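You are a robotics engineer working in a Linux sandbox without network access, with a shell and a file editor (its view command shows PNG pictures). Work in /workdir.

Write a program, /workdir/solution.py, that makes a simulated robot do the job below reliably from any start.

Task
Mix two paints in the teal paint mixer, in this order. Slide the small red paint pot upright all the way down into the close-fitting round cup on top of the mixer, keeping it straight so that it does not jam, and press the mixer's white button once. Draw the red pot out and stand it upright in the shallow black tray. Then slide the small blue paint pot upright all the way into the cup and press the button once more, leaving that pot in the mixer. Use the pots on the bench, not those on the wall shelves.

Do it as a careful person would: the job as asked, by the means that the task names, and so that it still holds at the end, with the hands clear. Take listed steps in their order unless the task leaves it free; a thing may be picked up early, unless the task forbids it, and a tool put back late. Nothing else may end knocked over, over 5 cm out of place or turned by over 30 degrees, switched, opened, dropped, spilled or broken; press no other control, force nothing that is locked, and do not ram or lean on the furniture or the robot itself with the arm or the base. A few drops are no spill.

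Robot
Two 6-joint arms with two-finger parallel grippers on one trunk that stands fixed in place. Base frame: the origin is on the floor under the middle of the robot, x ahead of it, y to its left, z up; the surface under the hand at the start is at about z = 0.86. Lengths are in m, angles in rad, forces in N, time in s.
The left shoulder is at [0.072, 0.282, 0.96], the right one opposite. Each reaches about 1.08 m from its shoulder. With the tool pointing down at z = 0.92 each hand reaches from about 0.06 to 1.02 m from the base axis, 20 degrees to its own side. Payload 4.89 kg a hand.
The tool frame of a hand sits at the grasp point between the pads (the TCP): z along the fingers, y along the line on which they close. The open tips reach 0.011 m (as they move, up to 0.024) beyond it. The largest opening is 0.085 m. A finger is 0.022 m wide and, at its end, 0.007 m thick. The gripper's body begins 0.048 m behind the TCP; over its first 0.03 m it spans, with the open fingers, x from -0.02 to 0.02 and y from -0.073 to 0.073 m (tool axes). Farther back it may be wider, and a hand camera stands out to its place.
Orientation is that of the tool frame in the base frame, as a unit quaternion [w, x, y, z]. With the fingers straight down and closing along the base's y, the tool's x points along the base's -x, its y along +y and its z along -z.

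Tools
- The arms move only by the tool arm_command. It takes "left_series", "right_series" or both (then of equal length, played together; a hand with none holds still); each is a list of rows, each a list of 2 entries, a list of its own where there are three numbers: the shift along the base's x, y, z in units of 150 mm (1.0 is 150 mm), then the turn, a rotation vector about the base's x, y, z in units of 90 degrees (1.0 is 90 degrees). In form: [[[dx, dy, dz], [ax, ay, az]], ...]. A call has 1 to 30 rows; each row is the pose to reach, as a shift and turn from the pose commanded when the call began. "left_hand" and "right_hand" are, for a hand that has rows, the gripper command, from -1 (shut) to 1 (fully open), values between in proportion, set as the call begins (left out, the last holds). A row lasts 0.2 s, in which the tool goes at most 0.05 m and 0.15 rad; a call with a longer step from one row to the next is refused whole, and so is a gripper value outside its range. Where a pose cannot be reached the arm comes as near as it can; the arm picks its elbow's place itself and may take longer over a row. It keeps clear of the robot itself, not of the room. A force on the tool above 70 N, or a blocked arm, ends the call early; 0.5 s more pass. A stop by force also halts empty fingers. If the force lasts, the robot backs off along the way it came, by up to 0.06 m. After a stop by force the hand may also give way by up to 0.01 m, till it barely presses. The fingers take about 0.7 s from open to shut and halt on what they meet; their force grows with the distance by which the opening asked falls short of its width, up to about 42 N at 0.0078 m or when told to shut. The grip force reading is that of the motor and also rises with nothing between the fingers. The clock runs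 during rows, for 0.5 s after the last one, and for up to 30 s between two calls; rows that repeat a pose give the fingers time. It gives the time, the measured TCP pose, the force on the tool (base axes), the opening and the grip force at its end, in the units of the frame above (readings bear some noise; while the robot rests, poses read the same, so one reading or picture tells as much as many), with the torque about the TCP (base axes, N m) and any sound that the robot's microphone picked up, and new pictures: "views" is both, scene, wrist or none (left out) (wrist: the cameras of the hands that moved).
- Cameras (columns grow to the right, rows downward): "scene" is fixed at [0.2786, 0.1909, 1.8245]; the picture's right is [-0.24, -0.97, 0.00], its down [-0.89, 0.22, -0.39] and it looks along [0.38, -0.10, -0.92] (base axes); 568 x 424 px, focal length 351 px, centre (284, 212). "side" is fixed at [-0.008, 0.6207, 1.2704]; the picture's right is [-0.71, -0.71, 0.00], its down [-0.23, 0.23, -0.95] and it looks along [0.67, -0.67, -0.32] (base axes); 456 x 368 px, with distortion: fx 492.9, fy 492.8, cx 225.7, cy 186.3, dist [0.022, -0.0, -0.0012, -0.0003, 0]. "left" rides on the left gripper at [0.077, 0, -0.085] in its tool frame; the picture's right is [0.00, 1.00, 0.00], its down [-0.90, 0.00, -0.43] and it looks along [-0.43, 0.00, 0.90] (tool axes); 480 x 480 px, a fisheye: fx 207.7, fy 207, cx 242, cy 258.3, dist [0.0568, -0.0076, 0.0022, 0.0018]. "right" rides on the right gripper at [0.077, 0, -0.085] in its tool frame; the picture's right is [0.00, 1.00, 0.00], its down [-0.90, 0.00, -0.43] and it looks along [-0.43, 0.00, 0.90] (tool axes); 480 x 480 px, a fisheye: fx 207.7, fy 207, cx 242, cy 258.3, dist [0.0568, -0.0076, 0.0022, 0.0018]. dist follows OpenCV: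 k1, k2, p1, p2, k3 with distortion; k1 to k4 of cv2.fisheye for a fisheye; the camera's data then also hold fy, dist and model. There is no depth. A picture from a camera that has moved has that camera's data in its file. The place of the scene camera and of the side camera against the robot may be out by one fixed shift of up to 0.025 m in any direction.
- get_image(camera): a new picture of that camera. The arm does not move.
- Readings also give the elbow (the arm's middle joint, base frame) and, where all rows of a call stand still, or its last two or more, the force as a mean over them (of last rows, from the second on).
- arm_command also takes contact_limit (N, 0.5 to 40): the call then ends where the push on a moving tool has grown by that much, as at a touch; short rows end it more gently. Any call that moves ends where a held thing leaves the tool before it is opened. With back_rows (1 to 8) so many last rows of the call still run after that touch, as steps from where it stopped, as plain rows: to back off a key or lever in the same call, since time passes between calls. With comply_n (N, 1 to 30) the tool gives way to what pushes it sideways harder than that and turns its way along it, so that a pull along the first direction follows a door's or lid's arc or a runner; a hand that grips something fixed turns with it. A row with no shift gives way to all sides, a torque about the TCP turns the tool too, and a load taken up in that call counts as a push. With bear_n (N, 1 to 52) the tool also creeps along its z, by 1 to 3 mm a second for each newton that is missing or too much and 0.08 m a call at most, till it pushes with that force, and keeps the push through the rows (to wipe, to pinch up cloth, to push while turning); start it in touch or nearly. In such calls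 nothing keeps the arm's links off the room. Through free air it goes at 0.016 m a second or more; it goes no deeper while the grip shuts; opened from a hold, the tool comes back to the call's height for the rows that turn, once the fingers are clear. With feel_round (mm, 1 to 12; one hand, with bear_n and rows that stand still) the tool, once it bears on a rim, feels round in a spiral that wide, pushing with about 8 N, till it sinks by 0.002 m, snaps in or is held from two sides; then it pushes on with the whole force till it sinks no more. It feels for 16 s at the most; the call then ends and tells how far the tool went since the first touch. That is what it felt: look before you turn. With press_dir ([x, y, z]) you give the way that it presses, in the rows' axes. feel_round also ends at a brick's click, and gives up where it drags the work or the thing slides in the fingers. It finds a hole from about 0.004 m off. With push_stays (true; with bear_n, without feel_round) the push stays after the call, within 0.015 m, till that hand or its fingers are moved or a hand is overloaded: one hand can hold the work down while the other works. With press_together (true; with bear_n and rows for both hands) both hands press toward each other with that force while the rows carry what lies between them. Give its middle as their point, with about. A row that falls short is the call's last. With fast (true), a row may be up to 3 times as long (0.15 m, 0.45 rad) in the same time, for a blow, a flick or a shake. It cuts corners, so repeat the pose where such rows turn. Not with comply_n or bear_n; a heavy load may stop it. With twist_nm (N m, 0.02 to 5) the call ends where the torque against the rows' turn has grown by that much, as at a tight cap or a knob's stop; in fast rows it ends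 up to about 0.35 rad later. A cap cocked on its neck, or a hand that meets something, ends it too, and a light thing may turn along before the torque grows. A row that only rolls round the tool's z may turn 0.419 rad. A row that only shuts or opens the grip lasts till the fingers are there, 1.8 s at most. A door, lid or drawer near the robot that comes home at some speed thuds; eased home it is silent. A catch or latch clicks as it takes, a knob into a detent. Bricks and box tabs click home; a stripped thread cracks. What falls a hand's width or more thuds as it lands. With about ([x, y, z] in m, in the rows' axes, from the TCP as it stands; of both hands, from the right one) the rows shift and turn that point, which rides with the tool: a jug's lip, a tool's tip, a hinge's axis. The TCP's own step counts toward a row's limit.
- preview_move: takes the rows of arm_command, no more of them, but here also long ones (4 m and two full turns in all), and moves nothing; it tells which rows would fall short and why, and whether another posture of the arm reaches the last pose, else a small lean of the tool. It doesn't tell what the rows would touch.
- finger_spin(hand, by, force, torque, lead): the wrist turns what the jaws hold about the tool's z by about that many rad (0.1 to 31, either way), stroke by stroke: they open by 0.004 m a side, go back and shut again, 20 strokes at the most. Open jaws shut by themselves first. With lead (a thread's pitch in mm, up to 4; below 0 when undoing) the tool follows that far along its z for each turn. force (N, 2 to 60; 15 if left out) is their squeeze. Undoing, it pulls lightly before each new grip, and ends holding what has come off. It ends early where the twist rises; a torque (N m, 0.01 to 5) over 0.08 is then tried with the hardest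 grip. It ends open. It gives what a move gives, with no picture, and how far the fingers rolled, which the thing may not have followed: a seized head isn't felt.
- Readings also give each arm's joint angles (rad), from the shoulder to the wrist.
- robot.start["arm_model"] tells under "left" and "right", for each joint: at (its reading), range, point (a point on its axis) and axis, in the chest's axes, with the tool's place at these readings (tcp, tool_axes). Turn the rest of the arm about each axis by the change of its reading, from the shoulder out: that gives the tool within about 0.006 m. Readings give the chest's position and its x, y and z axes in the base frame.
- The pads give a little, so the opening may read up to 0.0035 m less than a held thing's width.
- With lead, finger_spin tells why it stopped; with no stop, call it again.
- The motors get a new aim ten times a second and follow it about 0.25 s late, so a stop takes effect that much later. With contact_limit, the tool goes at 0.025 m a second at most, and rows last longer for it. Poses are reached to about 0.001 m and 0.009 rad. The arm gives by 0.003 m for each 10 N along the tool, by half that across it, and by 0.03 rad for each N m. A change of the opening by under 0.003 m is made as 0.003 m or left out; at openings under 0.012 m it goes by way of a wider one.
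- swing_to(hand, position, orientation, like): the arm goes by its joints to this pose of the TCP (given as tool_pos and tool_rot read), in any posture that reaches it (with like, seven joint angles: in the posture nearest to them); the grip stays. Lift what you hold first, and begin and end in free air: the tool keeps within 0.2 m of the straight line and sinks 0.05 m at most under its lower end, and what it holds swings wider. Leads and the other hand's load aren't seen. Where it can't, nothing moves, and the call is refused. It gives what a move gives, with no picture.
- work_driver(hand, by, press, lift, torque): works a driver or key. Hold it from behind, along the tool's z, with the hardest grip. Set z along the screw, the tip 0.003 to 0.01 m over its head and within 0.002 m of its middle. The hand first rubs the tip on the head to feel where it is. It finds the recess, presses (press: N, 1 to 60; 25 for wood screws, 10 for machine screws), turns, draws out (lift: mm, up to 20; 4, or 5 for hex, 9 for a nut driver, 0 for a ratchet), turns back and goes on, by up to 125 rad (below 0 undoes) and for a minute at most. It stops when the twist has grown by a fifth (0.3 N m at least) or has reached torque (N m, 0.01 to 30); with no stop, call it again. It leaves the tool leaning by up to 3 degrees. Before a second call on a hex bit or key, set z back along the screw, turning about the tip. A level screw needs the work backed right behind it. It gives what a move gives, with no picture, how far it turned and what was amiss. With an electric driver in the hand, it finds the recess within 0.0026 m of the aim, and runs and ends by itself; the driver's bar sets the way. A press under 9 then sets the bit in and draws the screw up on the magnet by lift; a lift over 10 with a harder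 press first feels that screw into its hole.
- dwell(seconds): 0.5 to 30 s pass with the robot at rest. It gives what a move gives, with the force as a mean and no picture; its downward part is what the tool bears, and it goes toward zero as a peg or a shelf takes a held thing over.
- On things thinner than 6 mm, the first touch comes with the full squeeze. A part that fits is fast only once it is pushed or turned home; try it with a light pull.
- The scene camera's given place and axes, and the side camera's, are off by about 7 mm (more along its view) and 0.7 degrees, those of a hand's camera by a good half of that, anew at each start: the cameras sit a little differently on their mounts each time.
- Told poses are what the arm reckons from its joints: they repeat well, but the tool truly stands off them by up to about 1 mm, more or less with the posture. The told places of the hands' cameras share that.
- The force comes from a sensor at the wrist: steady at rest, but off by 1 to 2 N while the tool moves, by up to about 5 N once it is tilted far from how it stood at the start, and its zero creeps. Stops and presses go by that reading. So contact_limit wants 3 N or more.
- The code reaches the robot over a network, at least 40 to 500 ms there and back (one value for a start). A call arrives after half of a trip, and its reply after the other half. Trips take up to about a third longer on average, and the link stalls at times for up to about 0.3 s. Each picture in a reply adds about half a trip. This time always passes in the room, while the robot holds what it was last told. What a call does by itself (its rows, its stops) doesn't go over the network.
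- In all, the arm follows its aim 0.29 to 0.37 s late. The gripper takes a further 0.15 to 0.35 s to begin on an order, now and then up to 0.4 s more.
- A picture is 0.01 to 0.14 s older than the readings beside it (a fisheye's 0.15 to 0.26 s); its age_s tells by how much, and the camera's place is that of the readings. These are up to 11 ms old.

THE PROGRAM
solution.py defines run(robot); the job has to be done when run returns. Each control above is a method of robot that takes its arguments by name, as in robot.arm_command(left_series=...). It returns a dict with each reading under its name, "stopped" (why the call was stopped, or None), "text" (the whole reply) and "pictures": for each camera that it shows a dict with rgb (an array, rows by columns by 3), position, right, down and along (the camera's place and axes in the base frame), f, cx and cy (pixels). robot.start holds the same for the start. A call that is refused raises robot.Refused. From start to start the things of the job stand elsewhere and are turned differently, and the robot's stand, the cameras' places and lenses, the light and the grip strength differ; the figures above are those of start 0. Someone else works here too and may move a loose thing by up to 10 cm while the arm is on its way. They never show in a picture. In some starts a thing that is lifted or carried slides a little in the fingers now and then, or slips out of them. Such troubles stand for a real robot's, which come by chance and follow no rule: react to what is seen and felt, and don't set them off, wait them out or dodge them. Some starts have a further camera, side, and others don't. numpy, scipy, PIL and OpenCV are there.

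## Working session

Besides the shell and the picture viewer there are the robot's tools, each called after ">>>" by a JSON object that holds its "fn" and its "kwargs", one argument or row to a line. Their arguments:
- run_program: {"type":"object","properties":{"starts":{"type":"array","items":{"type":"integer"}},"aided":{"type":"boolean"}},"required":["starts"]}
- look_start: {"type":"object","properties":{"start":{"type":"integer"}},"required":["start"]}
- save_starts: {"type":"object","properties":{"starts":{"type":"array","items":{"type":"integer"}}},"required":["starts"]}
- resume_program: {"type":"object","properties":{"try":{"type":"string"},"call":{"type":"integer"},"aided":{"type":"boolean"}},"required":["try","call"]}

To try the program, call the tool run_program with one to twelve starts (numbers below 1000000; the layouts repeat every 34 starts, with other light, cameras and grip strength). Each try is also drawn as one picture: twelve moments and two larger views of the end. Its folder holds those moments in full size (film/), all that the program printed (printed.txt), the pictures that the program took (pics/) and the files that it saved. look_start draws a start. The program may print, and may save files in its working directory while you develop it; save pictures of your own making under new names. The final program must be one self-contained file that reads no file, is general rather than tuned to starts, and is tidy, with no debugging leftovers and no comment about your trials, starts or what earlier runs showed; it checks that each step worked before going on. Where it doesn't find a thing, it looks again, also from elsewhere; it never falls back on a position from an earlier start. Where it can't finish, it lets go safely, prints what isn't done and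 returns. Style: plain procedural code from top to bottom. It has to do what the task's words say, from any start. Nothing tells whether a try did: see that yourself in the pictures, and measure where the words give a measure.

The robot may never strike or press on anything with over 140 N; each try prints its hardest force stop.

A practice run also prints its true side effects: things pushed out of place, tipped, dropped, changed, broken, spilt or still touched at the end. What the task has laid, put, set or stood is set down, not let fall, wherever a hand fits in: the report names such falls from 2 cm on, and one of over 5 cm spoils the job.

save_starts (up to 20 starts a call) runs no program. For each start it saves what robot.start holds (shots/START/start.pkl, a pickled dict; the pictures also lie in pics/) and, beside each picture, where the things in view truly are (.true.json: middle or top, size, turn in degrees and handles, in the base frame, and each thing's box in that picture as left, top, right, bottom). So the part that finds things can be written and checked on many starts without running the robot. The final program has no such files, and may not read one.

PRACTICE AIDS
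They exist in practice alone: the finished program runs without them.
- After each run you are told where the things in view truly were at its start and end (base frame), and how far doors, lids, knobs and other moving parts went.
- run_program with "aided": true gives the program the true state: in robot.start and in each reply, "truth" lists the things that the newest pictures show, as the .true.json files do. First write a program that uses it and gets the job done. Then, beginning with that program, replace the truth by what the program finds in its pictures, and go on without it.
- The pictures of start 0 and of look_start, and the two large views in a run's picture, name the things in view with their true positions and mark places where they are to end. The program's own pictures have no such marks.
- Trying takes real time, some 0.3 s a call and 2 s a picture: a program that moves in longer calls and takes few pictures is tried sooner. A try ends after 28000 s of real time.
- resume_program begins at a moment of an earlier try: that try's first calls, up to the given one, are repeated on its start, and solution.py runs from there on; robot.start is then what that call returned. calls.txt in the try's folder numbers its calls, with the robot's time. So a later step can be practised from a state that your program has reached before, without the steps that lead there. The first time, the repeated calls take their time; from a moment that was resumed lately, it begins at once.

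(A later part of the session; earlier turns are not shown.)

>>> {"fn": "run_program", "kwargs": {
  "starts": [28,29,30,31,32,33],
  "aided": true
}}

```text
start 28: the program ran to its end; ended at 90 s after 47 calls; force stops 0; side effects: paint was dropped, not set down; bright paint pot was let fall 11 cm into its place; picture: runs/011_start28/film.png
truly, at the start (base frame, m): bright paint pot middle [0.456, 0.038, 0.883], turned 145.0 degrees; paint mixer cup top [0.935, 0.04, 0.926], turned -90.0 degrees; paint mixer shake button middle [0.865, 0.07, 0.923], slid to -0.0 (shut 0.0, open 0.002); badge tray inside top [0.567, -0.13, 0.863], turned 0.0 degrees; bright paint pot middle [0.422, 0.117, 0.883], turned -156.0 degrees; badge press lever middle [0.798, -0.15, 1.191], turned to -0.0 degrees (shut 0.0, open 35.0); badge press ram middle [0.82, -0.15, 1.043], slid to -0.0 (shut 0.0, open 0.087); badge tray middle [0.567, -0.13, 0.87], turned 0.0 degrees; badge blank middle [0.682, -0.19, 0.862], turned -90.0 degrees; badge blank middle [0.682, -0.11, 0.862], turned -90.0 degrees; sleeve sealer dwell knob middle [0.75, -0.375, 0.919], turned to 0.0 degrees (shut 0.0, open 60.0); raw robot casting middle [0.655, 0.26, 0.896], turned -90.0 degrees; night bus bagged disc middle [0.556, -0.499, 0.876], turned -86.0 degrees; slow tide bagged disc middle [0.555, -0.5, 0.865], turned -90.0 degrees
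truly, at the end (base frame, m): bright paint pot middle [0.44, 0.043, 0.876], turned 84.0 degrees; paint mixer cup top [0.935, 0.04, 0.926], turned -90.0 degrees; paint mixer shake button middle [0.865, 0.07, 0.923], slid to -0.0 (shut 0.0, open 0.002); badge tray inside top [0.567, -0.13, 0.863], turned 0.0 degrees; bright paint pot middle [0.422, 0.117, 0.883], turned -156.0 degrees; raw robot casting middle [0.655, 0.26, 0.896], turned -90.0 degrees; badge tray middle [0.567, -0.13, 0.87], turned 0.0 degrees; raw dragon casting middle [0.655, 0.35, 0.913], turned -90.0 degrees; sponge middle [0.52, 0.43, 0.876]; bright paint pot middle [0.782, 0.03, 0.883], turned 0.0 degrees; badge blank middle [0.682, -0.11, 0.862], turned -90.0 degrees; curing box start button middle [0.77, 0.33, 0.903], slid to -0.0 (shut 0.0, open 0.002); badge press lever middle [0.798, -0.15, 1.191], turned to -0.0 degrees (shut 0.0, open 35.0); night bus bagged disc middle [0.556, -0.499, 0.876], turned -86.0 degrees; disc mailer middle [0.525, -0.67, 0.868], turned -90.0 degrees; slow tide bagged disc middle [0.555, -0.5, 0.865], turned -90.0 degrees
truly, parts that move: paint mixer shake button slides from 0 (shut) to 2 (open) mm: -0 at the start, -0 to -0 on the way, -0 at the end; badge press lever turns from 0 (shut) to 35 (open) degrees: -0 at the start, -0 to -0 on the way, -0 at the end; badge press ram slides from 0 (shut) to 87 (open) mm: -0 at the start, -0 to -0 on the way, -0 at the end; sleeve sealer dwell knob turns from 0 (shut) to 60 (open) degrees: 0 at the start, 0 to 0 on the way, 0 at the end; paint mixer spinning cup turns from 0 (shut) to 360 (open) degrees: 0 at the start, 0 to 0 on the way, 0 at the end; curing box start button slides from 0 (shut) to 2 (open) mm: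 -0 at the start, -0 to -0 on the way, -0 at the end; curing box hood turns from 0 (shut) to 85 (open) degrees: -0 at the start, -0 to -0 on the way, -0 at the end
Stopped: the red pot was not found upright on the bench. Not done: red pot into the cup, mix the red paint, red pot into the tray, blue pot into the cup, mix the blue paint.

start 29: the program ran to its end; ended at 130 s after 93 calls; force stops 0; side effects: paint on the floor; paint was dropped, not set down; picture: runs/011_start29/film.png
truly, at the start (base frame, m): bright paint pot middle [0.633, 0.304, 0.883], turned -51.0 degrees; paint mixer cup top [0.985, 0.04, 0.926], turned -90.0 degrees; paint mixer shake button middle [0.915, 0.07, 0.923], slid to -0.0 (shut 0.0, open 0.002); badge tray inside top [0.57, -0.164, 0.863], turned 0.0 degrees; bright paint pot middle [0.713, 0.124, 0.883], turned -122.0 degrees
truly, at the end (base frame, m): bright paint pot middle [0.261, 0.012, 0.016], turned -148.0 degrees; paint mixer cup top [0.985, 0.04, 0.926], turned -22.0 degrees; paint mixer shake button middle [0.915, 0.07, 0.923], slid to -0.0 (shut 0.0, open 0.002); badge tray inside top [0.57, -0.164, 0.863], turned 0.0 degrees; bright paint pot middle [0.713, 0.124, 0.883], turned -122.0 degrees; raw robot casting middle [0.705, 0.26, 0.896], turned -90.0 degrees; badge tray middle [0.57, -0.164, 0.87], turned 0.0 degrees; raw dragon casting middle [0.705, 0.35, 0.913], turned -90.0 degrees; sponge middle [0.57, 0.43, 0.876]; bright paint pot middle [0.785, -0.004, 0.883], turned 0.0 degrees; badge blank middle [0.685, -0.144, 0.862], turned -90.0 degrees
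truly, parts that move: paint mixer shake button slides from 0 (shut) to 2 (open) mm: -0 at the start, -0 to 2.5 on the way, -0 at the end; badge press lever turns from 0 (shut) to 35 (open) degrees: -0 at the start, -0 to -0 on the way, -0 at the end; badge press ram slides from 0 (shut) to 87 (open) mm: -0 at the start, -0 to -0 on the way, -0 at the end; curing box start button slides from 0 (shut) to 2 (open) mm: -0 at the start, -0 to -0 on the way, -0 at the end; sleeve sealer dwell knob turns from 0 (shut) to 60 (open) degrees: 0 at the start, 0 to 0 on the way, 0 at the end; paint mixer spinning cup turns from 0 (shut) to 360 (open) degrees: 0 at the start, -427.9 to 320.2 on the way, -427.7 at the end; curing box hood turns from 0 (shut) to 85 (open) degrees: -0 at the start, -0 to -0 on the way, -0 at the end; ultrasonic bath start button slides from 0 (shut) to 2 (open) mm: -0 at the start, -0 to -0 on the way, -0 at the end
Stopped: the red pot was not found upright on the bench. Not done: red pot into the tray, blue pot into the cup, mix the blue paint.

start 30: the program ran to its end; ended at 86 s after 55 calls; force stops 0; side effects: paint was dropped, not set down; bright paint pot was let fall 12 cm into its place; picture: runs/011_start30/film.png
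truly, at the start (base frame, m): bright paint pot middle [0.507, 0.195, 0.883], turned 127.0 degrees; paint mixer cup top [0.935, 0.04, 0.926], turned -90.0 degrees; paint mixer shake button middle [0.865, 0.07, 0.923], slid to -0.0 (shut 0.0, open 0.002); badge tray inside top [0.52, -0.193, 0.863], turned 0.0 degrees; bright paint pot middle [0.573, 0.011, 0.883], turned -179.0 degrees; raw robot casting middle [0.655, 0.26, 0.896], turned -90.0 degrees; raw dragon casting middle [0.655, 0.35, 0.913], turned -90.0 degrees; curing box start button middle [0.77, 0.33, 0.903], slid to -0.0 (shut 0.0, open 0.002); sponge middle [0.52, 0.43, 0.876]; curing box hood middle [0.914, 0.26, 0.985], turned to -0.0 degrees (shut 0.0, open 85.0); water jug middle [0.595, 0.57, 0.932], turned -90.0 degrees; ultrasonic bath start button middle [0.842, 0.535, 0.963], slid to -0.0 (shut 0.0, open 0.002); badge press lever middle [0.798, -0.15, 1.191], turned to -0.0 degrees (shut 0.0, open 35.0); bright paint pot middle [0.735, -0.033, 0.883], turned 0.0 degrees
truly, at the end (base frame, m): bright paint pot middle [0.703, 0.008, 0.876], turned -75.0 degrees; paint mixer cup top [0.935, 0.04, 0.926], turned -90.0 degrees; paint mixer shake button middle [0.865, 0.07, 0.923], slid to -0.0 (shut 0.0, open 0.002); badge tray inside top [0.52, -0.193, 0.863], turned 0.0 degrees; bright paint pot middle [0.573, 0.011, 0.883], turned -179.0 degrees; raw robot casting middle [0.655, 0.26, 0.896], turned -90.0 degrees; raw dragon casting middle [0.655, 0.35, 0.913], turned -90.0 degrees; bright paint pot middle [0.735, -0.033, 0.883], turned 0.0 degrees; sponge middle [0.52, 0.43, 0.876]; badge tray middle [0.52, -0.193, 0.87], turned 0.0 degrees; badge blank middle [0.635, -0.173, 0.862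], turned -90.0 degrees; curing box start button middle [0.77, 0.33, 0.903], slid to -0.0 (shut 0.0, open 0.002); badge press lever middle [0.798, -0.15, 1.191], turned to -0.0 degrees (shut 0.0, open 35.0); night bus bagged disc middle [0.556, -0.499, 0.876], turned -86.0 degrees; disc mailer middle [0.525, -0.67, 0.868], turned -90.0 degrees
truly, parts that move: paint mixer shake button slides from 0 (shut) to 2 (open) mm: -0 at the start, -0 to -0 on the way, -0 at the end; curing box start button slides from 0 (shut) to 2 (open) mm: -0 at the start, -0 to -0 on the way, -0 at the end; curing box hood turns from 0 (shut) to 85 (open) degrees: -0 at the start, -0 to -0 on the way, -0 at the end; ultrasonic bath start button slides from 0 (shut) to 2 (open) mm: -0 at the start, -0 to -0 on the way, -0 at the end; badge press lever turns from 0 (shut) to 35 (open) degrees: -0 at the start, -0 to -0 on the way, -0 at the end; badge press ram slides from 0 (shut) to 87 (open) mm: -0 at the start, -0 to -0 on the way, -0 at the end; paint mixer spinning cup turns from 0 (shut) to 360 (open) degrees: 0 at the start, 0 to 0 on the way, 0 at the end; sleeve sealer dwell knob turns from 0 (shut) to 60 (open) degrees: 0 at the start, 0 to 0 on the way, 0 at the end
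Stopped: the red pot was not found upright on the bench. Not done: red pot into the cup, mix the red paint, red pot into the tray, blue pot into the cup, mix the blue paint.

start 31: the program ran to its end; ended at 92 s after 55 calls; force stops 0; side effects: paint was dropped, not set down; bright paint pot was let fall 5 cm into its place; picture: runs/011_start31/film.png
truly, at the start (base frame, m): bright paint pot middle [0.447, 0.043, 0.883], turned 162.0 degrees; paint mixer cup top [0.935, 0.04, 0.926], turned -90.0 degrees; paint mixer shake button middle [0.865, 0.07, 0.923], slid to -0.0 (shut 0.0, open 0.002); badge tray inside top [0.554, -0.13, 0.863], turned 0.0 degrees; bright paint pot middle [0.433, -0.08, 0.883], turned 52.0 degrees; badge press lever middle [0.798, -0.15, 1.191], turned to -0.0 degrees (shut 0.0, open 35.0); badge press ram middle [0.82, -0.15, 1.043], slid to -0.0 (shut 0.0, open 0.087); badge tray middle [0.554, -0.13, 0.87], turned 0.0 degrees; badge blank middle [0.669, -0.19, 0.862], turned -90.0 degrees; badge blank middle [0.669, -0.11, 0.862], turned -90.0 degrees; sleeve sealer dwell knob middle [0.75, -0.375, 0.919], turned to 0.0 degrees (shut 0.0, open 60.0); raw robot casting middle [0.655, 0.26, 0.896], turned -90.0 degrees; night bus bagged disc middle [0.556, -0.499, 0.876], turned -86.0 degrees; sponge middle [0.52, 0.43, 0.876]; raw dragon casting middle [0.655, 0.35, 0.913], turned -90.0 degrees; slow tide bagged disc middle [0.555, -0.5, 0.865], turned -90.0 degrees
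truly, at the end (base frame, m): bright paint pot middle [0.875, 0.041, 0.943], turned 100.0 degrees; paint mixer cup top [0.935, 0.04, 0.926], turned -90.0 degrees; paint mixer shake button middle [0.865, 0.07, 0.923], slid to -0.0 (shut 0.0, open 0.002); badge tray inside top [0.554, -0.13, 0.863], turned 0.0 degrees; bright paint pot middle [0.433, -0.08, 0.883], turned 52.0 degrees; raw robot casting middle [0.655, 0.26, 0.896], turned -90.0 degrees; badge tray middle [0.554, -0.13, 0.87], turned 0.0 degrees; raw dragon casting middle [0.655, 0.35, 0.913], turned -90.0 degrees; sponge middle [0.52, 0.43, 0.876]; bright paint pot middle [0.769, 0.03, 0.883], turned 0.0 degrees; badge blank middle [0.669, -0.11, 0.862], turned -90.0 degrees; curing box start button middle [0.77, 0.33, 0.903], slid to -0.0 (shut 0.0, open 0.002); badge press lever middle [0.798, -0.15, 1.191], turned to -0.0 degrees (shut 0.0, open 35.0); night bus bagged disc middle [0.556, -0.499, 0.876], turned -86.0 degrees; disc mailer middle [0.525, -0.67, 0.868], turned -90.0 degrees; slow tide bagged disc middle [0.555, -0.5, 0.865], turned -90.0 degrees
truly, parts that move: paint mixer shake button slides from 0 (shut) to 2 (open) mm: -0 at the start, -0 to -0 on the way, -0 at the end; badge press lever turns from 0 (shut) to 35 (open) degrees: -0 at the start, -0 to -0 on the way, -0 at the end; badge press ram slides from 0 (shut) to 87 (open) mm: -0 at the start, -0 to -0 on the way, -0 at the end; sleeve sealer dwell knob turns from 0 (shut) to 60 (open) degrees: 0 at the start, 0 to 0 on the way, 0 at the end; paint mixer spinning cup turns from 0 (shut) to 360 (open) degrees: 0 at the start, 0 to 0 on the way, 0 at the end; curing box start button slides from 0 (shut) to 2 (open) mm: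 -0 at the start, -0 to -0 on the way, -0 at the end; curing box hood turns from 0 (shut) to 85 (open) degrees: -0 at the start, -0 to -0 on the way, -0 at the end
Stopped: the red pot was not found upright on the bench. Not done: red pot into the cup, mix the red paint, red pot into the tray, blue pot into the cup, mix the blue paint.

start 32: the program ran to its end; ended at 222 s after 153 calls; force stops 0; side effects: none; picture: runs/011_start32/film.png
truly, at the start (base frame, m): bright paint pot middle [0.544, 0.13, 0.883], turned -90.0 degrees; paint mixer cup top [0.935, 0.04, 0.926], turned -90.0 degrees; paint mixer shake button middle [0.865, 0.07, 0.923], slid to -0.0 (shut 0.0, open 0.002); badge tray inside top [0.52, -0.196, 0.863], turned 0.0 degrees; bright paint pot middle [0.512, 0.01, 0.883], turned -157.0 degrees; badge press lever middle [0.798, -0.15, 1.191], turned to -0.0 degrees (shut 0.0, open 35.0); raw robot casting middle [0.655, 0.26, 0.896], turned -90.0 degrees; badge tray middle [0.52, -0.196, 0.87], turned 0.0 degrees; raw dragon casting middle [0.655, 0.35, 0.913], turned -90.0 degrees; sponge middle [0.52, 0.43, 0.876]; badge blank middle [0.635, -0.176, 0.862], turned -90.0 degrees; badge press ram middle [0.82, -0.15, 1.043], slid to -0.0 (shut 0.0, open 0.087); badge blank middle [0.635, -0.256, 0.862], turned -90.0 degrees; curing box start button middle [0.77, 0.33, 0.903], slid to -0.0 (shut 0.0, open 0.002); bright paint pot middle [0.735, -0.036, 0.883], turned 0.0 degrees; water jug middle [0.595, 0.57, 0.932], turned -90.0 degrees
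truly, at the end (base frame, m): bright paint pot middle [0.521, -0.194, 0.887], turned 69.0 degrees; paint mixer cup top [0.935, 0.04, 0.926], turned -45.0 degrees; paint mixer shake button middle [0.865, 0.07, 0.923], slid to -0.0 (shut 0.0, open 0.002); badge tray inside top [0.52, -0.196, 0.863], turned 0.0 degrees; bright paint pot middle [0.935, 0.04, 0.949], turned 64.0 degrees; raw robot casting middle [0.655, 0.26, 0.896], turned -90.0 degrees; raw dragon casting middle [0.655, 0.35, 0.913], turned -90.0 degrees; bright paint pot middle [0.735, -0.036, 0.883], turned 0.0 degrees; sponge middle [0.52, 0.43, 0.876]; badge tray middle [0.52, -0.196, 0.87], turned 0.0 degrees; badge blank middle [0.635, -0.176, 0.862], turned -90.0 degrees; curing box start button middle [0.77, 0.33, 0.903], slid to -0.0 (shut 0.0, open 0.002); badge press lever middle [0.798, -0.15, 1.191], turned to -0.0 degrees (shut 0.0, open 35.0); night bus bagged disc middle [0.556, -0.499, 0.876], turned -86.0 degrees; disc mailer middle [0.525, -0.67, 0.868], turned -90.0 degrees
truly, parts that move: paint mixer shake button slides from 0 (shut) to 2 (open) mm: -0 at the start, -0 to 2.5 on the way, -0 at the end; badge press lever turns from 0 (shut) to 35 (open) degrees: -0 at the start, -0 to -0 on the way, -0 at the end; badge press ram slides from 0 (shut) to 87 (open) mm: -0 at the start, -0 to -0 on the way, -0 at the end; curing box start button slides from 0 (shut) to 2 (open) mm: -0 at the start, -0 to -0 on the way, -0 at the end; paint mixer spinning cup turns from 0 (shut) to 360 (open) degrees: 0 at the start, -87.8 to 851.9 on the way, -44.7 at the end; curing box hood turns from 0 (shut) to 85 (open) degrees: -0 at the start, -0 to -0 on the way, -0 at the end; sleeve sealer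 dwell knob turns from 0 (shut) to 60 (open) degrees: 0 at the start, 0 to 0 on the way, 0 at the end

start 33: the program ran to its end; ended at 241 s after 138 calls; force stops 0; side effects: none; picture: runs/011_start33/film.png
truly, at the start (base frame, m): bright paint pot middle [0.443, -0.041, 0.883], turned -11.0 degrees; paint mixer cup top [0.885, -0.01, 0.926], turned -90.0 degrees; paint mixer shake button middle [0.815, 0.02, 0.923], slid to -0.0 (shut 0.0, open 0.002); badge tray inside top [0.438, -0.18, 0.863], turned 0.0 degrees; bright paint pot middle [0.505, 0.005, 0.883], turned -20.0 degrees; badge press lever middle [0.748, -0.2, 1.191], turned to -0.0 degrees (shut 0.0, open 35.0); badge press ram middle [0.77, -0.2, 1.043], slid to -0.0 (shut 0.0, open 0.087); badge blank middle [0.553, -0.24, 0.862], turned -90.0 degrees; badge tray middle [0.438, -0.18, 0.87], turned 0.0 degrees; badge blank middle [0.553, -0.16, 0.862], turned -90.0 degrees; raw robot casting middle [0.605, 0.21, 0.896], turned -90.0 degrees; sleeve sealer dwell knob middle [0.7, -0.425, 0.919], turned to 0.0 degrees (shut 0.0, open 60.0); raw dragon casting middle [0.605, 0.3, 0.913], turned -90.0 degrees; sponge middle [0.47, 0.38, 0.876]; bright paint pot middle [0.653, -0.02, 0.883], turned 0.0 degrees; night bus bagged disc middle [0.506, -0.549, 0.876], turned -86.0 degrees
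truly, at the end (base frame, m): bright paint pot middle [0.439, -0.179, 0.887], turned 15.0 degrees; paint mixer cup top [0.885, -0.01, 0.926], turned -46.0 degrees; paint mixer shake button middle [0.815, 0.02, 0.923], slid to -0.0 (shut 0.0, open 0.002); badge tray inside top [0.438, -0.18, 0.863], turned 0.0 degrees; bright paint pot middle [0.885, -0.011, 0.949], turned 20.0 degrees; raw robot casting middle [0.605, 0.21, 0.896], turned -90.0 degrees; raw dragon casting middle [0.605, 0.3, 0.913], turned -90.0 degrees; bright paint pot middle [0.653, -0.02, 0.883], turned 0.0 degrees; sponge middle [0.47, 0.38, 0.876]; curing box start button middle [0.72, 0.28, 0.903], slid to -0.0 (shut 0.0, open 0.002); badge blank middle [0.553, -0.16, 0.862], turned -90.0 degrees; badge tray middle [0.438, -0.18, 0.87], turned 0.0 degrees; night bus bagged disc middle [0.506, -0.549, 0.876], turned -86.0 degrees; slow tide bagged disc middle [0.505, -0.55, 0.865], turned -90.0 degrees; curing box hood middle [0.864, 0.21, 0.985], turned to -0.0 degrees (shut 0.0, open 85.0); badge press lever middle [0.748, -0.2, 1.191], turned to -0.0 degrees (shut 0.0, open 35.0)
truly, parts that move: paint mixer shake button slides from 0 (shut) to 2 (open) mm: -0 at the start, -0 to 2.5 on the way, -0 at the end; badge press lever turns from 0 (shut) to 35 (open) degrees: -0 at the start, -0 to -0 on the way, -0 at the end; badge press ram slides from 0 (shut) to 87 (open) mm: -0 at the start, -0 to -0 on the way, -0 at the end; sleeve sealer dwell knob turns from 0 (shut) to 60 (open) degrees: 0 at the start, 0 to 0 on the way, 0 at the end; curing box start button slides from 0 (shut) to 2 (open) mm: -0 at the start, -0 to -0 on the way, -0 at the end; paint mixer spinning cup turns from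 0 (shut) to 360 (open) degrees: 0 at the start, -379.8 to 681.5 on the way, -43.9 at the end; curing box hood turns from 0 (shut) to 85 (open) degrees: -0 at the start, -0 to -0 on the way, -0 at the end
```

```bash
cd /workdir && wc -l main.py && cat main.py
```

```text
621 main.py
"""Mix the red and then the blue paint pot in the teal mixer, with the left arm.

The hand works leaning forward with its camera on top, so that the camera looks straight down on
what the fingers hold. Lengths are in metres and the hand's pitch and heading in degrees.
"""
import itertools
from types import SimpleNamespace

import cv2
import numpy as np
from scipy.optimize import least_squares
from scipy.spatial.transform import Rotation

# Sizes of the things.
BENCH = 0.86
POT_HEIGHT, POT_WIDTH, SPOT_RADIUS = 0.046, 0.032, 0.011
CUP_FLOOR, CUP_DISC_RADIUS, BUTTON_TOP = BENCH + 0.066, 0.0295, BENCH + 0.066
TRAY_FLOOR, TRAY_RIM, TRAY_HALF = BENCH + 0.004, BENCH + 0.018, 0.071

# Sizes of the left arm.
SHOULDER = np.array([0.06, 0.42, 0.96])
UPPER_ARM, FOREARM, WRIST_SIDE, WRIST_LINK, HAND = 0.425, 0.392, 0.127, 0.1, 0.242

# How the work is done.
UP = np.array([0.0, 0.0, 1.0])
CARRY = BENCH + 0.16
WIDE, OPEN, SHUT = 1.0, -0.03, -1.0
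WORK_MIDDLE, WORK_HALF = (0.68, 0.05), (0.42, 0.46)
LOOKOUTS = np.array([(0.46, 0.12, 1.12), (0.42, -0.1, 1.13), (0.44, 0.3, 1.12), (0.34, 0.02, 1.13)])
LOOKOUT_PITCH = 30
TRIES = 5


class Unfinished(Exception):
    """A step could not be done."""


# ---------------------------------------------------------------- the arm

def ahead(heading):
    return np.array([np.cos(np.radians(heading)), np.sin(np.radians(heading)), 0.0])


def tool_axes(pitch, heading):
    """Tool axes (columns) with the fingers leaning forward by pitch and the camera on top."""
    sin, cos = np.sin(np.radians(pitch)), np.cos(np.radians(pitch))
    x, z = cos * ahead(heading) + sin * UP, sin * ahead(heading) - cos * UP
    return np.column_stack([x, np.cross(z, x), z])


def tool_pose(job):
    axes = Rotation.from_quat(np.roll(job.reading['left_tool_rot'], -1)).as_matrix()
    return np.array(job.reading['left_tool_pos']), axes


def arm_bearing(position, pitch, heading):
    """Heading of the upright plane in which the upper arm and the forearm lie."""
    x, y, _ = position - HAND * tool_axes(pitch, heading)[:, 2] - SHOULDER
    return np.degrees(np.arctan2(y, x) + np.arcsin(min(1.0, WRIST_SIDE / np.hypot(x, y))))


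def leading_heading(position, pitch, lead):
    """The heading that lies `lead` to the left of the arm; the wrist's roll needs some lead."""
    heading = 0.0
    for _ in range(30):
        heading = (heading + arm_bearing(position, pitch, heading) + lead) / 2
    return heading


def easy_heading(position, pitch):
    return max(0.0, leading_heading(position, pitch, 25))


def elbow_bend(position, pitch, heading):
    """The elbow's bend (rad) at this pose; 0 where it is out of reach."""
    fingers = tool_axes(pitch, heading)[:, 2]
    side = ahead(arm_bearing(position, pitch, heading) + 90)
    link = np.cross(fingers, side)
    reach = position - HAND * fingers + WRIST_SIDE * side - WRIST_LINK * link / np.linalg.norm(link) - SHOULDER
    return np.arccos(np.clip((reach @ reach - UPPER_ARM ** 2 - FOREARM ** 2) / (2 * UPPER_ARM * FOREARM), -1, 1))


def command(job, rows, **options):
    """Play rows of (shift, rotation vector), let the arm settle, and tell whether they all ran."""
    series = [[list(shift / 0.15), list(turn / (np.pi / 2))] for shift, turn in rows + rows[-1:]]
    job.reading = job.robot.arm_command(left_series=series, **options)
    return not job.reading['stopped']


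def move(job, goal, heading, pitch=None, step=0.035, **options):
    """Move the TCP along a straight line; the heading follows the arm on the way."""
    pitch = job.pitch if pitch is None else pitch
    start, axes = tool_pose(job)
    pitch0, heading0 = np.degrees([np.arccos(-axes[2, 2]), np.arctan2(axes[1, 2], axes[0, 2])])
    lead0 = heading0 - arm_bearing(start, pitch0, heading0)
    lead = heading - arm_bearing(goal, pitch, heading)
    needed = max(np.linalg.norm(goal - start) / step, abs(heading - heading0) / 4, abs(pitch - pitch0) / 4)
    rows = []
    for part in np.linspace(0, 1, min(int(needed) + 2, 30))[1:]:
        position, lean = start + part * (goal - start), pitch0 + part * (pitch - pitch0)
        target = tool_axes(lean, leading_heading(position, lean, lead0 + part * (lead - lead0)))
        rows.append((position - start, Rotation.from_matrix(target @ axes.T).as_rotvec()))
    return command(job, rows, **options) and np.linalg.norm(tool_pose(job)[0] - goal) < 0.01


def rise(job, height=CARRY):
    """Go straight up to this height, where the hand is below it."""
    climb = height - tool_pose(job)[0][2]
    if climb > 0.002:
        parts = np.linspace(0, 1, int(climb / 0.025) + 2)[1:]
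        command(job, [(part * climb * UP, np.zeros(3)) for part in parts])


def set_fingers(job, opening):
    command(job, [(np.zeros(3), np.zeros(3))] * 6, left_hand=opening)


def holding(job):
    return abs(job.reading['left_finger_gap'] - POT_WIDTH) < 0.005


# ---------------------------------------------------------------- pictures

def look(job, camera='left'):
    """A new picture, balanced so that the light grey bench reads 1 in all colours."""
    picture = dict(job.robot.get_image(camera=camera)['pictures'][camera], on_hand=camera == 'left')
    rgb = picture['rgb'].astype(np.float32)
    grey = (rgb.min(2) > 0.62 * rgb.max(2)) & (rgb.max(2) > 40)
    light = grey & (rgb.max(2) >= np.median(rgb.max(2)[grey]))
    picture['image'] = rgb / np.median(rgb[light], axis=0)
    if picture['on_hand']:
        picture['position'] = picture['position'] + tool_pose(job)[1] @ job.camera_shift
    return picture


def project(picture, points):
    """Pixel columns and rows of points in the base frame."""
    rays = points - picture['position']
    x, y, z = (rays @ picture[axis] for axis in ('right', 'down', 'along'))
    k = picture.get('dist')
    if picture.get('model') == 'fisheye':
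        off_axis = np.hypot(x, y) + 1e-12
        angle = np.arctan2(off_axis, z)
        scale = angle * np.polyval([k[3], k[2], k[1], k[0], 1], angle ** 2) / off_axis
    else:
        scale = 1 / z
        if k is not None:
            scale = scale * np.polyval([k[4], k[1], k[0], 1], (x * x + y * y) / (z * z))
    columns = picture['cx'] - 0.5 + picture['f'] * x * scale
    rows = picture['cy'] - 0.5 + picture.get('fy', picture['f']) * y * scale
    return columns.astype(np.float32), rows.astype(np.float32)


def sample(picture, points):
    return cv2.remap(picture['image'], *project(picture, points), cv2.INTER_LINEAR)


def plan_view(picture, middle, height, half, cell):
    """The picture laid onto a level plane, and the base-frame point of each of its cells."""
    xs, ys = (m + np.arange(-h, h + cell / 2, cell) for m, h in zip(middle, np.broadcast_to(half, 2)))
    points = np.stack(np.broadcast_arrays(xs[:, None], ys, height), -1)
    return sample(picture, points), points


def in_view(picture, points):
    """Which points lie in the picture and, for the hand camera, clear of the hand."""
    columns, rows = project(picture, points)
    aside, below = abs(columns - picture['cx']), rows - picture['cy']
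    if picture['on_hand']:
        return (below < np.where(aside > 55, 55, 0)) & (np.hypot(aside, below) < 235)
    return (aside < picture['cx'] - 5) & (abs(below) < picture['cy'] - 5)


def band_mean(image, inner, outer, cell):
    """Mean of the image over the ring between two radii, round each cell."""
    steps = np.arange(-int(outer / cell), int(outer / cell) + 1) * cell
    radii = np.hypot(steps[:, None], steps)
    kernel = ((radii >= inner) & (radii <= outer)).astype(np.float32)
    return cv2.filter2D(image, -1, kernel / kernel.sum(), borderType=cv2.BORDER_REPLICATE)


def tint(image, colour):
    """How purely each pixel has this colour, from 0 to 1."""
    r, g, b = np.moveaxis(image, -1, 0)
    if colour == 'red':
        excess = r - np.maximum(g, b) - 1.5 * np.abs(g - b)
    elif colour == 'blue':
        excess = b - g - 2.5 * np.maximum(r - g, 0) - 2 * np.maximum(2 * g - r - b, 0)
    else:
        excess = np.minimum(g, b) - r - 0.5 * np.abs(g - b)
    return np.clip(excess / (image.max(-1) + 0.08) / 0.3, 0, 1)


def peaks(score, points, least):
    """The best few separate points whose score is over `least`, best first."""
    score, found = score.copy(), []
    while score.max() > least and len(found) < 3:
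        found.append(points[np.unravel_index(score.argmax(), score.shape)])
        score[np.linalg.norm(points - found[-1], axis=2) < 0.04] = 0
    return found


def fit_circle(picture, middle, radius, weights, band):
    """Fit a level circle where the weighted colours fall outward: middle, radius, share that fits."""
    ways = np.array([ahead(angle) for angle in range(0, 360, 5)])
    middle = middle.copy()
    for reach in (band, 0.6 * band, 0.6 * band):
        radii = radius + np.linspace(-reach, reach, 41)
        profiles = sample(picture, middle + ways[:, None] * radii[:, None]) @ np.float32(weights)
        fall = np.maximum(-np.diff(cv2.GaussianBlur(profiles, (7, 1), 0), axis=1), 0)
        weight = np.maximum(fall - 0.5 * fall.max(1, keepdims=True), 0) + 1e-9
        edge = weight @ ((radii[1:] + radii[:-1]) / 2) / weight.sum(1)
        strong = fall.max(1) >= 0.3 * np.percentile(fall.max(1), 75)
        rim = ways[strong, :2] * edge[strong, None]
        fit = least_squares(lambda c: np.linalg.norm(rim - c[:2], axis=1) - c[2], [0, 0, radius],
                            loss='cauchy', f_scale=0.0003)
        middle[:2] += fit.x[:2]
        radius = fit.x[2]
    return middle, radius, np.sum(np.abs(fit.fun) < 0.0007) / len(ways)


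def camera_shift(job, pictures):
    """How far the hand camera sits off its told place (tool axes), by the open pads' dark outline."""
    position, axes = tool_pose(job)
    lightest = dict(pictures[-1], image=np.max([p['image'].mean(2) for p in pictures], 0))
    parts = np.linspace(0.1, 0.9, 6)
    outline = np.array([[0.011, 0.0425 + 0.007 * s, 0.009] for s in parts]
                       + [[0.011 - 0.022 * s, 0.0425, 0.009] for s in parts]
                       + [[-0.011, 0.0425, 0.009 - 0.035 * s] for s in parts])
    outward = np.array([[0, 0, 1]] * 6 + [[0, -1, 0]] * 12)
    outline, outward = (np.vstack([a, a * [1, -1, 1]]) for a in (outline, outward))
    shift, steps = np.zeros(3), np.array(list(itertools.product(range(-6, 7), repeat=3)))
    for step, span in ((0.002, 0.002), (0.0006, 0.001), (0.0002, 0.001)):
        shifts = shift + step * steps
        outside, inside = (sample(lightest, position + (outline + side * outward - shifts[:, None]) @ axes.T)
                           for side in (span, -span))
        shift = shifts[(outside - inside).mean(1).argmax()]
    return shift


# ---------------------------------------------------------------- finding the things

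def cup_guesses(picture, middle=WORK_MIDDLE, half=WORK_HALF):
    """Places where a disc the size of the cup's has the mixer's teal all round it."""
    cell = 0.002
    image, points = plan_view(picture, middle, CUP_FLOOR, half, cell)
    teal = tint(image, 'teal')
    return peaks(band_mean(teal, 0.035, 0.045, cell) - band_mean(teal, 0, 0.028, cell), points, 0.5)


def find_cup(picture, near):
    """The exact middle of the cup's floor, seen from straight above, or None."""
    for guess in cup_guesses(picture, near, 0.07):
        middle, radius, share = fit_circle(picture, guess, CUP_DISC_RADIUS, (1, -0.5, -0.5), 0.005)
        if share > 0.4 and abs(radius - CUP_DISC_RADIUS) < 0.002:
            return middle
    return None


def find_button(picture, cup):
    """The middle of the small white patch on the mixer's teal top, or None."""
    cell = 0.001
    image, points = plan_view(picture, cup, BUTTON_TOP, 0.13, cell)
    white = np.clip(image.min(2), 0, 0.8) / 0.8
    score = band_mean(white, 0, 0.009, cell) * band_mean(tint(image, 'teal'), 0.014, 0.019, cell) ** 2
    return next(iter(peaks(score, points, 0.25)), None)


def find_lids(picture, colour, middle=WORK_MIDDLE, half=WORK_HALF, height=BENCH + POT_HEIGHT):
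    """Middles of pots' lids, roundest first: a coloured spot in a black ring, whose size gives its height."""
    cell, channel = 0.001, 0 if colour == 'red' else 2
    image, points = plan_view(picture, middle, height, half, cell)
    spot = band_mean(image, 0, 0.008, cell)
    ring = np.sort([np.min([np.roll(image[..., channel], np.rint(radius / cell * ahead(angle)[:2]).astype(int), (0, 1))
                            for radius in (0.0125, 0.014, 0.0155)], 0) for angle in range(0, 360, 30)], 0)
    dark = np.clip(1 - (ring[-2] + ring[6] + 0.1) / (2 * spot[..., channel] + 0.1), 0, 1)
    lids = []
    for guess in peaks(cv2.GaussianBlur(tint(spot, colour) * dark, (0, 0), 1), points, 0.25):
        centre, radius, share = fit_circle(picture, guess, SPOT_RADIUS, np.eye(3)[channel], 0.003)
        if share > 0.7 and abs(radius / SPOT_RADIUS - 1) < 0.2:
            lids.append((share, picture['position'] + (centre - picture['position']) * SPOT_RADIUS / radius))
    return [lid for _, lid in sorted(lids, key=lambda entry: -entry[0])]


def find_lid(picture, colour, near, half):
    """The middle of the lid within `half` of this point and at about its height, or None."""
    lids = find_lids(picture, colour, near, half + 0.02, near[2])
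    return next((lid for lid in lids if abs(lid[2] - near[2]) < 0.025), None)


def pot_guesses(job, picture, colour):
    """Where the lids of upright pots of this colour are, on the bench within the arm's reach."""
    height, eye = BENCH + POT_HEIGHT, picture['position']
    lids = [eye + (lid - eye) * (height - eye[2]) / (lid[2] - eye[2]) for lid in find_lids(picture, colour)]
    return [lid for lid in lids if within_reach(job, lid)]


def tray_guesses(picture, middle=WORK_MIDDLE, half=WORK_HALF):
    """Places where a dark square the size of the tray has light bench beside each side in view."""
    cell = 0.003
    image, points = plan_view(picture, middle, TRAY_RIM, half, cell)
    seen = in_view(picture, points)
    layers = np.float32(np.dstack([np.clip(image.max(2) / 0.8, 0, 1) * seen, seen]))
    offsets = np.moveaxis(np.mgrid[-36:37, -36:37], 0, -1) * cell
    contrast = []
    for angle in range(0, 360, 10):
        outside, along = offsets @ ahead(angle)[:2] - TRAY_HALF, offsets @ ahead(angle + 90)[:2]
        means = []
        for distance in (0.007, -0.007):
            kernel = np.float32((abs(outside - distance) < 0.005) & (abs(along) < 0.055))
            total, share = cv2.split(cv2.filter2D(layers, -1, kernel / kernel.sum(), borderType=cv2.BORDER_CONSTANT))
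            means.append(np.where(share > 0.15, total / (share + 1e-6), np.nan))
        contrast.append(means[0] - means[1])
    sides = np.sort(np.reshape(contrast, (4, 9) + seen.shape), axis=0)
    return peaks(np.nan_to_num((2 * sides[0] + sides[1] + sides[2]) / 4).max(0), points, 0.45)


def within_reach(job, place):
    """Whether this place lies in front of the machines and the hand can work there."""
    over = at_height(place, CARRY)
    return place[0] < job.cup[0] - 0.1 and elbow_bend(over, job.pitch, easy_heading(over, job.pitch)) > 0.1


def leave_mixer(job):
    """Rise, and where the hand is among the machines, go back out by the gate."""
    rise(job)
    if job.cup is not None and tool_pose(job)[0][0] > gate(job)[0] + 0.01:
        move(job, gate(job), job.cup_heading)


def go_to_lookout(job, place):
    leave_mixer(job)
    pitch = job.pitch if holding(job) else LOOKOUT_PITCH
    move(job, place, easy_heading(place, pitch), pitch)


def search(job, guesses):
    """Look over the bench from one place after another, and yield each likely place of a thing."""
    for place in LOOKOUTS:
        go_to_lookout(job, place)
        yield from guesses(look(job))[:2] or guesses(look(job, 'scene'))[:1]


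# ---------------------------------------------------------------- the steps

def get_ready(job):
    """Move the right arm aside, turn the left hand's camera to the top and calibrate it."""
    aside = np.array([0.33, -0.55, 1.25]) - job.reading['right_tool_pos']
    job.robot.arm_command(right_series=[[list(part * aside / 0.15), [0, 0, 0]] for part in np.linspace(0, 1, 16)[1:]])
    orientation = np.roll(Rotation.from_matrix(tool_axes(LOOKOUT_PITCH, 5)).as_quat(), 1)
    job.reading = job.robot.swing_to(hand='left', position=[0.42, 0.0, 1.13], orientation=list(orientation),
                                     like=[0.5, 0, 0, 2.0, 2.9, 2.0, -2.8])
    set_fingers(job, WIDE)
    pictures = [look(job)]
    for offset in ([0.1, -0.09, -0.04], [0.08, 0.0, -0.04], [0.0, 0.0, 0.0]):
        go_to_lookout(job, LOOKOUTS[0] + offset)
        pictures.append(look(job))
    job.camera_shift = camera_shift(job, pictures)


def gate(job):
    """The free place in front of the mixer, by which the hand comes to it and leaves it."""
    return job.cup + [-0.2, 0, 0.1]


def grip_point(lid, heading):
    return lid - 0.007 * ahead(heading) - 0.002 * UP


def at_height(point, height):
    return np.array([point[0], point[1], height])


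def locate_mixer(job):
    """Find the cup and the button, and choose the hand's pitch and heading for work there."""
    for guess in search(job, cup_guesses):
        for job.pitch in range(38, 60, 4):
            job.cup_heading = max(-4.0, leading_heading(guess, job.pitch, 14))
            if elbow_bend(guess + 0.085 * UP, job.pitch, job.cup_heading) > 0.3:
                break
        job.cup = guess
        move(job, gate(job), job.cup_heading, left_hand=WIDE)
        picture = look(job)
        nearer = cup_guesses(picture, guess, 0.1)
        job.button = find_button(picture, nearer[0]) if nearer else None
        if job.button is None:
            continue
        move(job, at_height(grip_point(nearer[0], job.cup_heading), CUP_FLOOR + 0.075), job.cup_heading)
        cup = find_cup(look(job), nearer[0])
        move(job, gate(job), job.cup_heading)
        if cup is not None:
            job.cup = cup
            return
    raise Unfinished('the mixer was not found')


def grasp(job, colour, lid, heading):
    """Come down round an upright pot, looking again at each stage, and lift it.

    Returns where the lid was last seen, or None where it was lost from sight.
    """
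    height = lid[2]
    for clearance in (0.04, 0):
        gentle = {} if clearance else {'contact_limit': 5}
        arrived = move(job, grip_point(lid, heading) + clearance * UP, heading, left_hand=OPEN, **gentle)
        seen = find_lid(look(job), colour, lid, 0.12)
        if seen is None or not arrived or np.linalg.norm((seen - lid)[:2]) > (0.012 if clearance else 0.005):
            rise(job)
            return seen
        lid = at_height(seen, height)
    set_fingers(job, SHUT)
    if not holding(job):
        set_fingers(job, OPEN)
    rise(job)
    return lid


def clearest_heading(job, picture, lid, tried):
    """The heading at which the fingers and the hand have the most free bench round this pot."""
    image, points = plan_view(picture, lid, BENCH + 0.035, 0.1, 0.002)
    offsets = (points - lid) * [1, 1, 0]
    clutter = (image.min(2) < 0.4) & in_view(picture, points) & (np.linalg.norm(offsets, axis=2) > 0.024)
    easy, costs = easy_heading(lid, job.pitch), {}
    for heading in np.arange(leading_heading(lid, job.pitch, 15), easy + 60, 5):
        wrist = lid - HAND * tool_axes(job.pitch, heading)[:, 2]
        under_machines = heading > easy + 5 and wrist[0] > job.cup[0] - 0.31
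        if under_machines or elbow_bend(at_height(lid, CARRY), job.pitch, heading) < 0.1:
            continue
        along, aside = offsets @ ahead(heading), abs(offsets @ ahead(heading + 90))
        fingers = (abs(along + 0.005) < 0.025) & (abs(aside - 0.03) < 0.007)
        hand = (abs(along + 0.06) < 0.035) & (aside < 0.075)
        costs[heading] = (clutter[fingers].mean() + clutter[hand].mean() + 0.001 * abs(heading - easy)
                          + 0.3 * sum(abs(heading - other) < 12 for other in tried))
    return min(costs, key=costs.get, default=easy)


def pick_from_bench(job, colour):
    """Find the pot of this colour on the bench and take it."""
    for guess in search(job, lambda picture: pot_guesses(job, picture, colour)):
        tried = []
        for _ in range(TRIES):
            heading = easy_heading(guess, job.pitch)
            move(job, at_height(guess - 0.11 * ahead(heading), CARRY), heading, LOOKOUT_PITCH, left_hand=OPEN)
            picture = look(job)
            lid = find_lid(picture, colour, guess, 0.13)
            if lid is None:
                break
            lid = at_height(lid, guess[2])
            heading = clearest_heading(job, picture, lid, tried)
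            move(job, at_height(grip_point(lid, heading), CARRY - 0.015), heading)
            seen = grasp(job, colour, lid, heading)
            if holding(job):
                job.free_place, job.free_heading = at_height(seen, BENCH), heading
                return
            guess = lid if seen is None else at_height(seen, lid[2])
            tried = tried + [heading] if np.linalg.norm(guess - lid) < 0.01 else []
    raise Unfinished(f'the {colour} pot was not found upright on the bench')


def held_lid(job, colour):
    """Where the held pot's lid is, from the TCP, or None where the hand holds no upright pot."""
    position = tool_pose(job)[0]
    lid = find_lid(look(job), colour, position, 0.025) if holding(job) else None
    return None if lid is None else lid - position


def lower(job, colour, floor, heading):
    """Lower the held pot onto this point of a floor; tell whether it came to rest right on it."""
    for clearance in (0.03, -0.008):
        offset = held_lid(job, colour)
        if offset is None:
            return False
        gentle = {} if clearance > 0 else {'contact_limit': 6, 'step': 0.003}
        move(job, floor + (POT_HEIGHT + clearance) * UP - offset, heading, **gentle)
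    offset = held_lid(job, colour)
    return offset is not None and tool_pose(job)[0][2] + offset[2] < floor[2] + POT_HEIGHT + 0.005


def let_go(job):
    set_fingers(job, OPEN)
    rise(job)


def lid_in_cup(job, colour):
    """The lid of the pot that stands all the way down in the cup, seen from above, or None."""
    seat = job.cup + POT_HEIGHT * UP
    move(job, grip_point(seat, job.cup_heading) + 0.04 * UP, job.cup_heading, left_hand=OPEN)
    lid = find_lid(look(job), colour, seat, 0.02)
    return at_height(lid, seat[2]) if lid is not None and np.linalg.norm(lid - seat) < 0.008 else None


def put_back(job):
    """Stand the held pot on the bench where the last pot was taken from."""
    over = grip_point(at_height(job.free_place, CARRY), job.free_heading)
    leave_mixer(job)
    move(job, over, job.free_heading)
    move(job, at_height(over, BENCH + POT_HEIGHT + 0.025), job.free_heading)
    move(job, at_height(over, BENCH + POT_HEIGHT - 0.015), job.free_heading, step=0.003, contact_limit=6)
    let_go(job)


def load_mixer(job, colour):
    """Bring the pot from the bench and slide it down into the cup."""
    for _ in range(TRIES):
        pick_from_bench(job, colour)
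        if not (move(job, gate(job), job.cup_heading) and holding(job)):
            continue
        move(job, at_height(grip_point(job.cup, job.cup_heading), CARRY - 0.01), job.cup_heading)
        if lower(job, colour, job.cup, job.cup_heading) or not holding(job):
            let_go(job)
            if lid_in_cup(job, colour) is not None:
                return
        else:
            put_back(job)
            locate_mixer(job)
    raise Unfinished(f'the {colour} pot did not go down into the cup')


def display_view(job):
    """The mixer's top beside the button, where its display is."""
    image, points = plan_view(look(job), job.button, BUTTON_TOP - 0.005, 0.06, 0.001)
    return cv2.GaussianBlur(image.mean(2), (0, 0), 1) * (np.linalg.norm(points - job.cup, axis=2) > 0.055)


def mix(job):
    """Press the button once, and keep it down until the display has stopped counting."""
    axes = tool_axes(job.pitch, job.cup_heading)
    touch = job.button - 0.024 * axes[:, 2] + 0.011 * axes[:, 0]
    move(job, touch + 0.06 * UP, job.cup_heading, left_hand=SHUT)
    move(job, touch + 0.004 * UP, job.cup_heading)
    idle_force, clicked = job.reading['left_contact_force'][2], False
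    for _ in range(16):
        command(job, [(-0.002 * UP, np.zeros(3))])
        if clicked or job.reading['left_contact_force'][2] - idle_force > 45:
            break
        clicked = 'click' in job.reading['text']
    changes, view = [], display_view(job)
    while len(changes) < 20 and (len(changes) < 4 or any(changes[-2:])):
        job.reading = job.robot.dwell(seconds=1.0)
        earlier, view = view, display_view(job)
        changes.append(abs(view - earlier).max() > 0.08)
    rise(job)
    job.reading = job.robot.dwell(seconds=2.0)
    if not (clicked or any(changes)):
        raise Unfinished('the mixer did not start')


def locate_tray(job, guess):
    """Stand off above this place and return the middle of the tray's floor, or None."""
    heading = easy_heading(guess, job.pitch)
    move(job, at_height(guess - 0.1 * ahead(heading), CARRY), heading)
    return next((at_height(tray, TRAY_FLOOR) for tray in tray_guesses(look(job), guess, 0.24)), None)


def search_tray(job):
    for guess in search(job, tray_guesses):
        tray = locate_tray(job, guess)
        if tray is not None:
            return tray
    raise Unfinished('the tray was not found')


def unload_mixer(job, colour, tray):
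    """Draw the pot out of the cup and stand it in the tray."""
    for _ in range(TRIES):
        lid = lid_in_cup(job, colour)
        if lid is None:
            break
        grasp(job, colour, lid, job.cup_heading)
        if holding(job):
            break
    move(job, gate(job), job.cup_heading)
    for _ in range(TRIES):
        if not holding(job):
            pick_from_bench(job, colour)
        tray = locate_tray(job, tray)
        if tray is None:
            tray = search_tray(job)
        heading = easy_heading(tray, job.pitch)
        move(job, at_height(grip_point(tray, heading), TRAY_FLOOR + 0.09), heading)
        still_there = any(np.linalg.norm((place - tray)[:2]) < 0.025 for place in tray_guesses(look(job), tray, 0.12))
        if still_there and lower(job, colour, tray, heading) or not holding(job):
            let_go(job)
            found = locate_tray(job, tray)
            lid = None if found is None else find_lid(look(job), colour, found + POT_HEIGHT * UP, 0.06)
            if lid is not None and np.linalg.norm((lid - found)[:2]) < 0.055:
                return
        rise(job)
    raise Unfinished(f'the {colour} pot could not be stood in the tray')


def withdraw(job):
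    """Put down what the hand may still hold, and take the hand clear of the things."""
    if holding(job) and job.free_place is not None:
        put_back(job)
    go_to_lookout(job, LOOKOUTS[0])


def run(robot):
    job = SimpleNamespace(robot=robot, reading=robot.start, camera_shift=np.zeros(3), pitch=LOOKOUT_PITCH,
                          cup=None, cup_heading=0.0, button=None, free_place=None, free_heading=0.0)
    undone = ['red pot into the cup', 'mix the red paint', 'red pot into the tray',
              'blue pot into the cup', 'mix the blue paint']
    try:
        get_ready(job)
        tray = search_tray(job)
        locate_mixer(job)
        for colour in ('red', 'blue'):
            load_mixer(job, colour)
            undone.pop(0)
            mix(job)
            undone.pop(0)
            if colour == 'red':
                unload_mixer(job, colour, tray)
                undone.pop(0)
    except (Unfinished, robot.Refused) as reason:
        print(f'Stopped: {reason}. Not done: {", ".join(undone)}.')
    try:
        withdraw(job)
    except robot.Refused as reason:
        print(f'The hand could not be withdrawn: {reason}')
```

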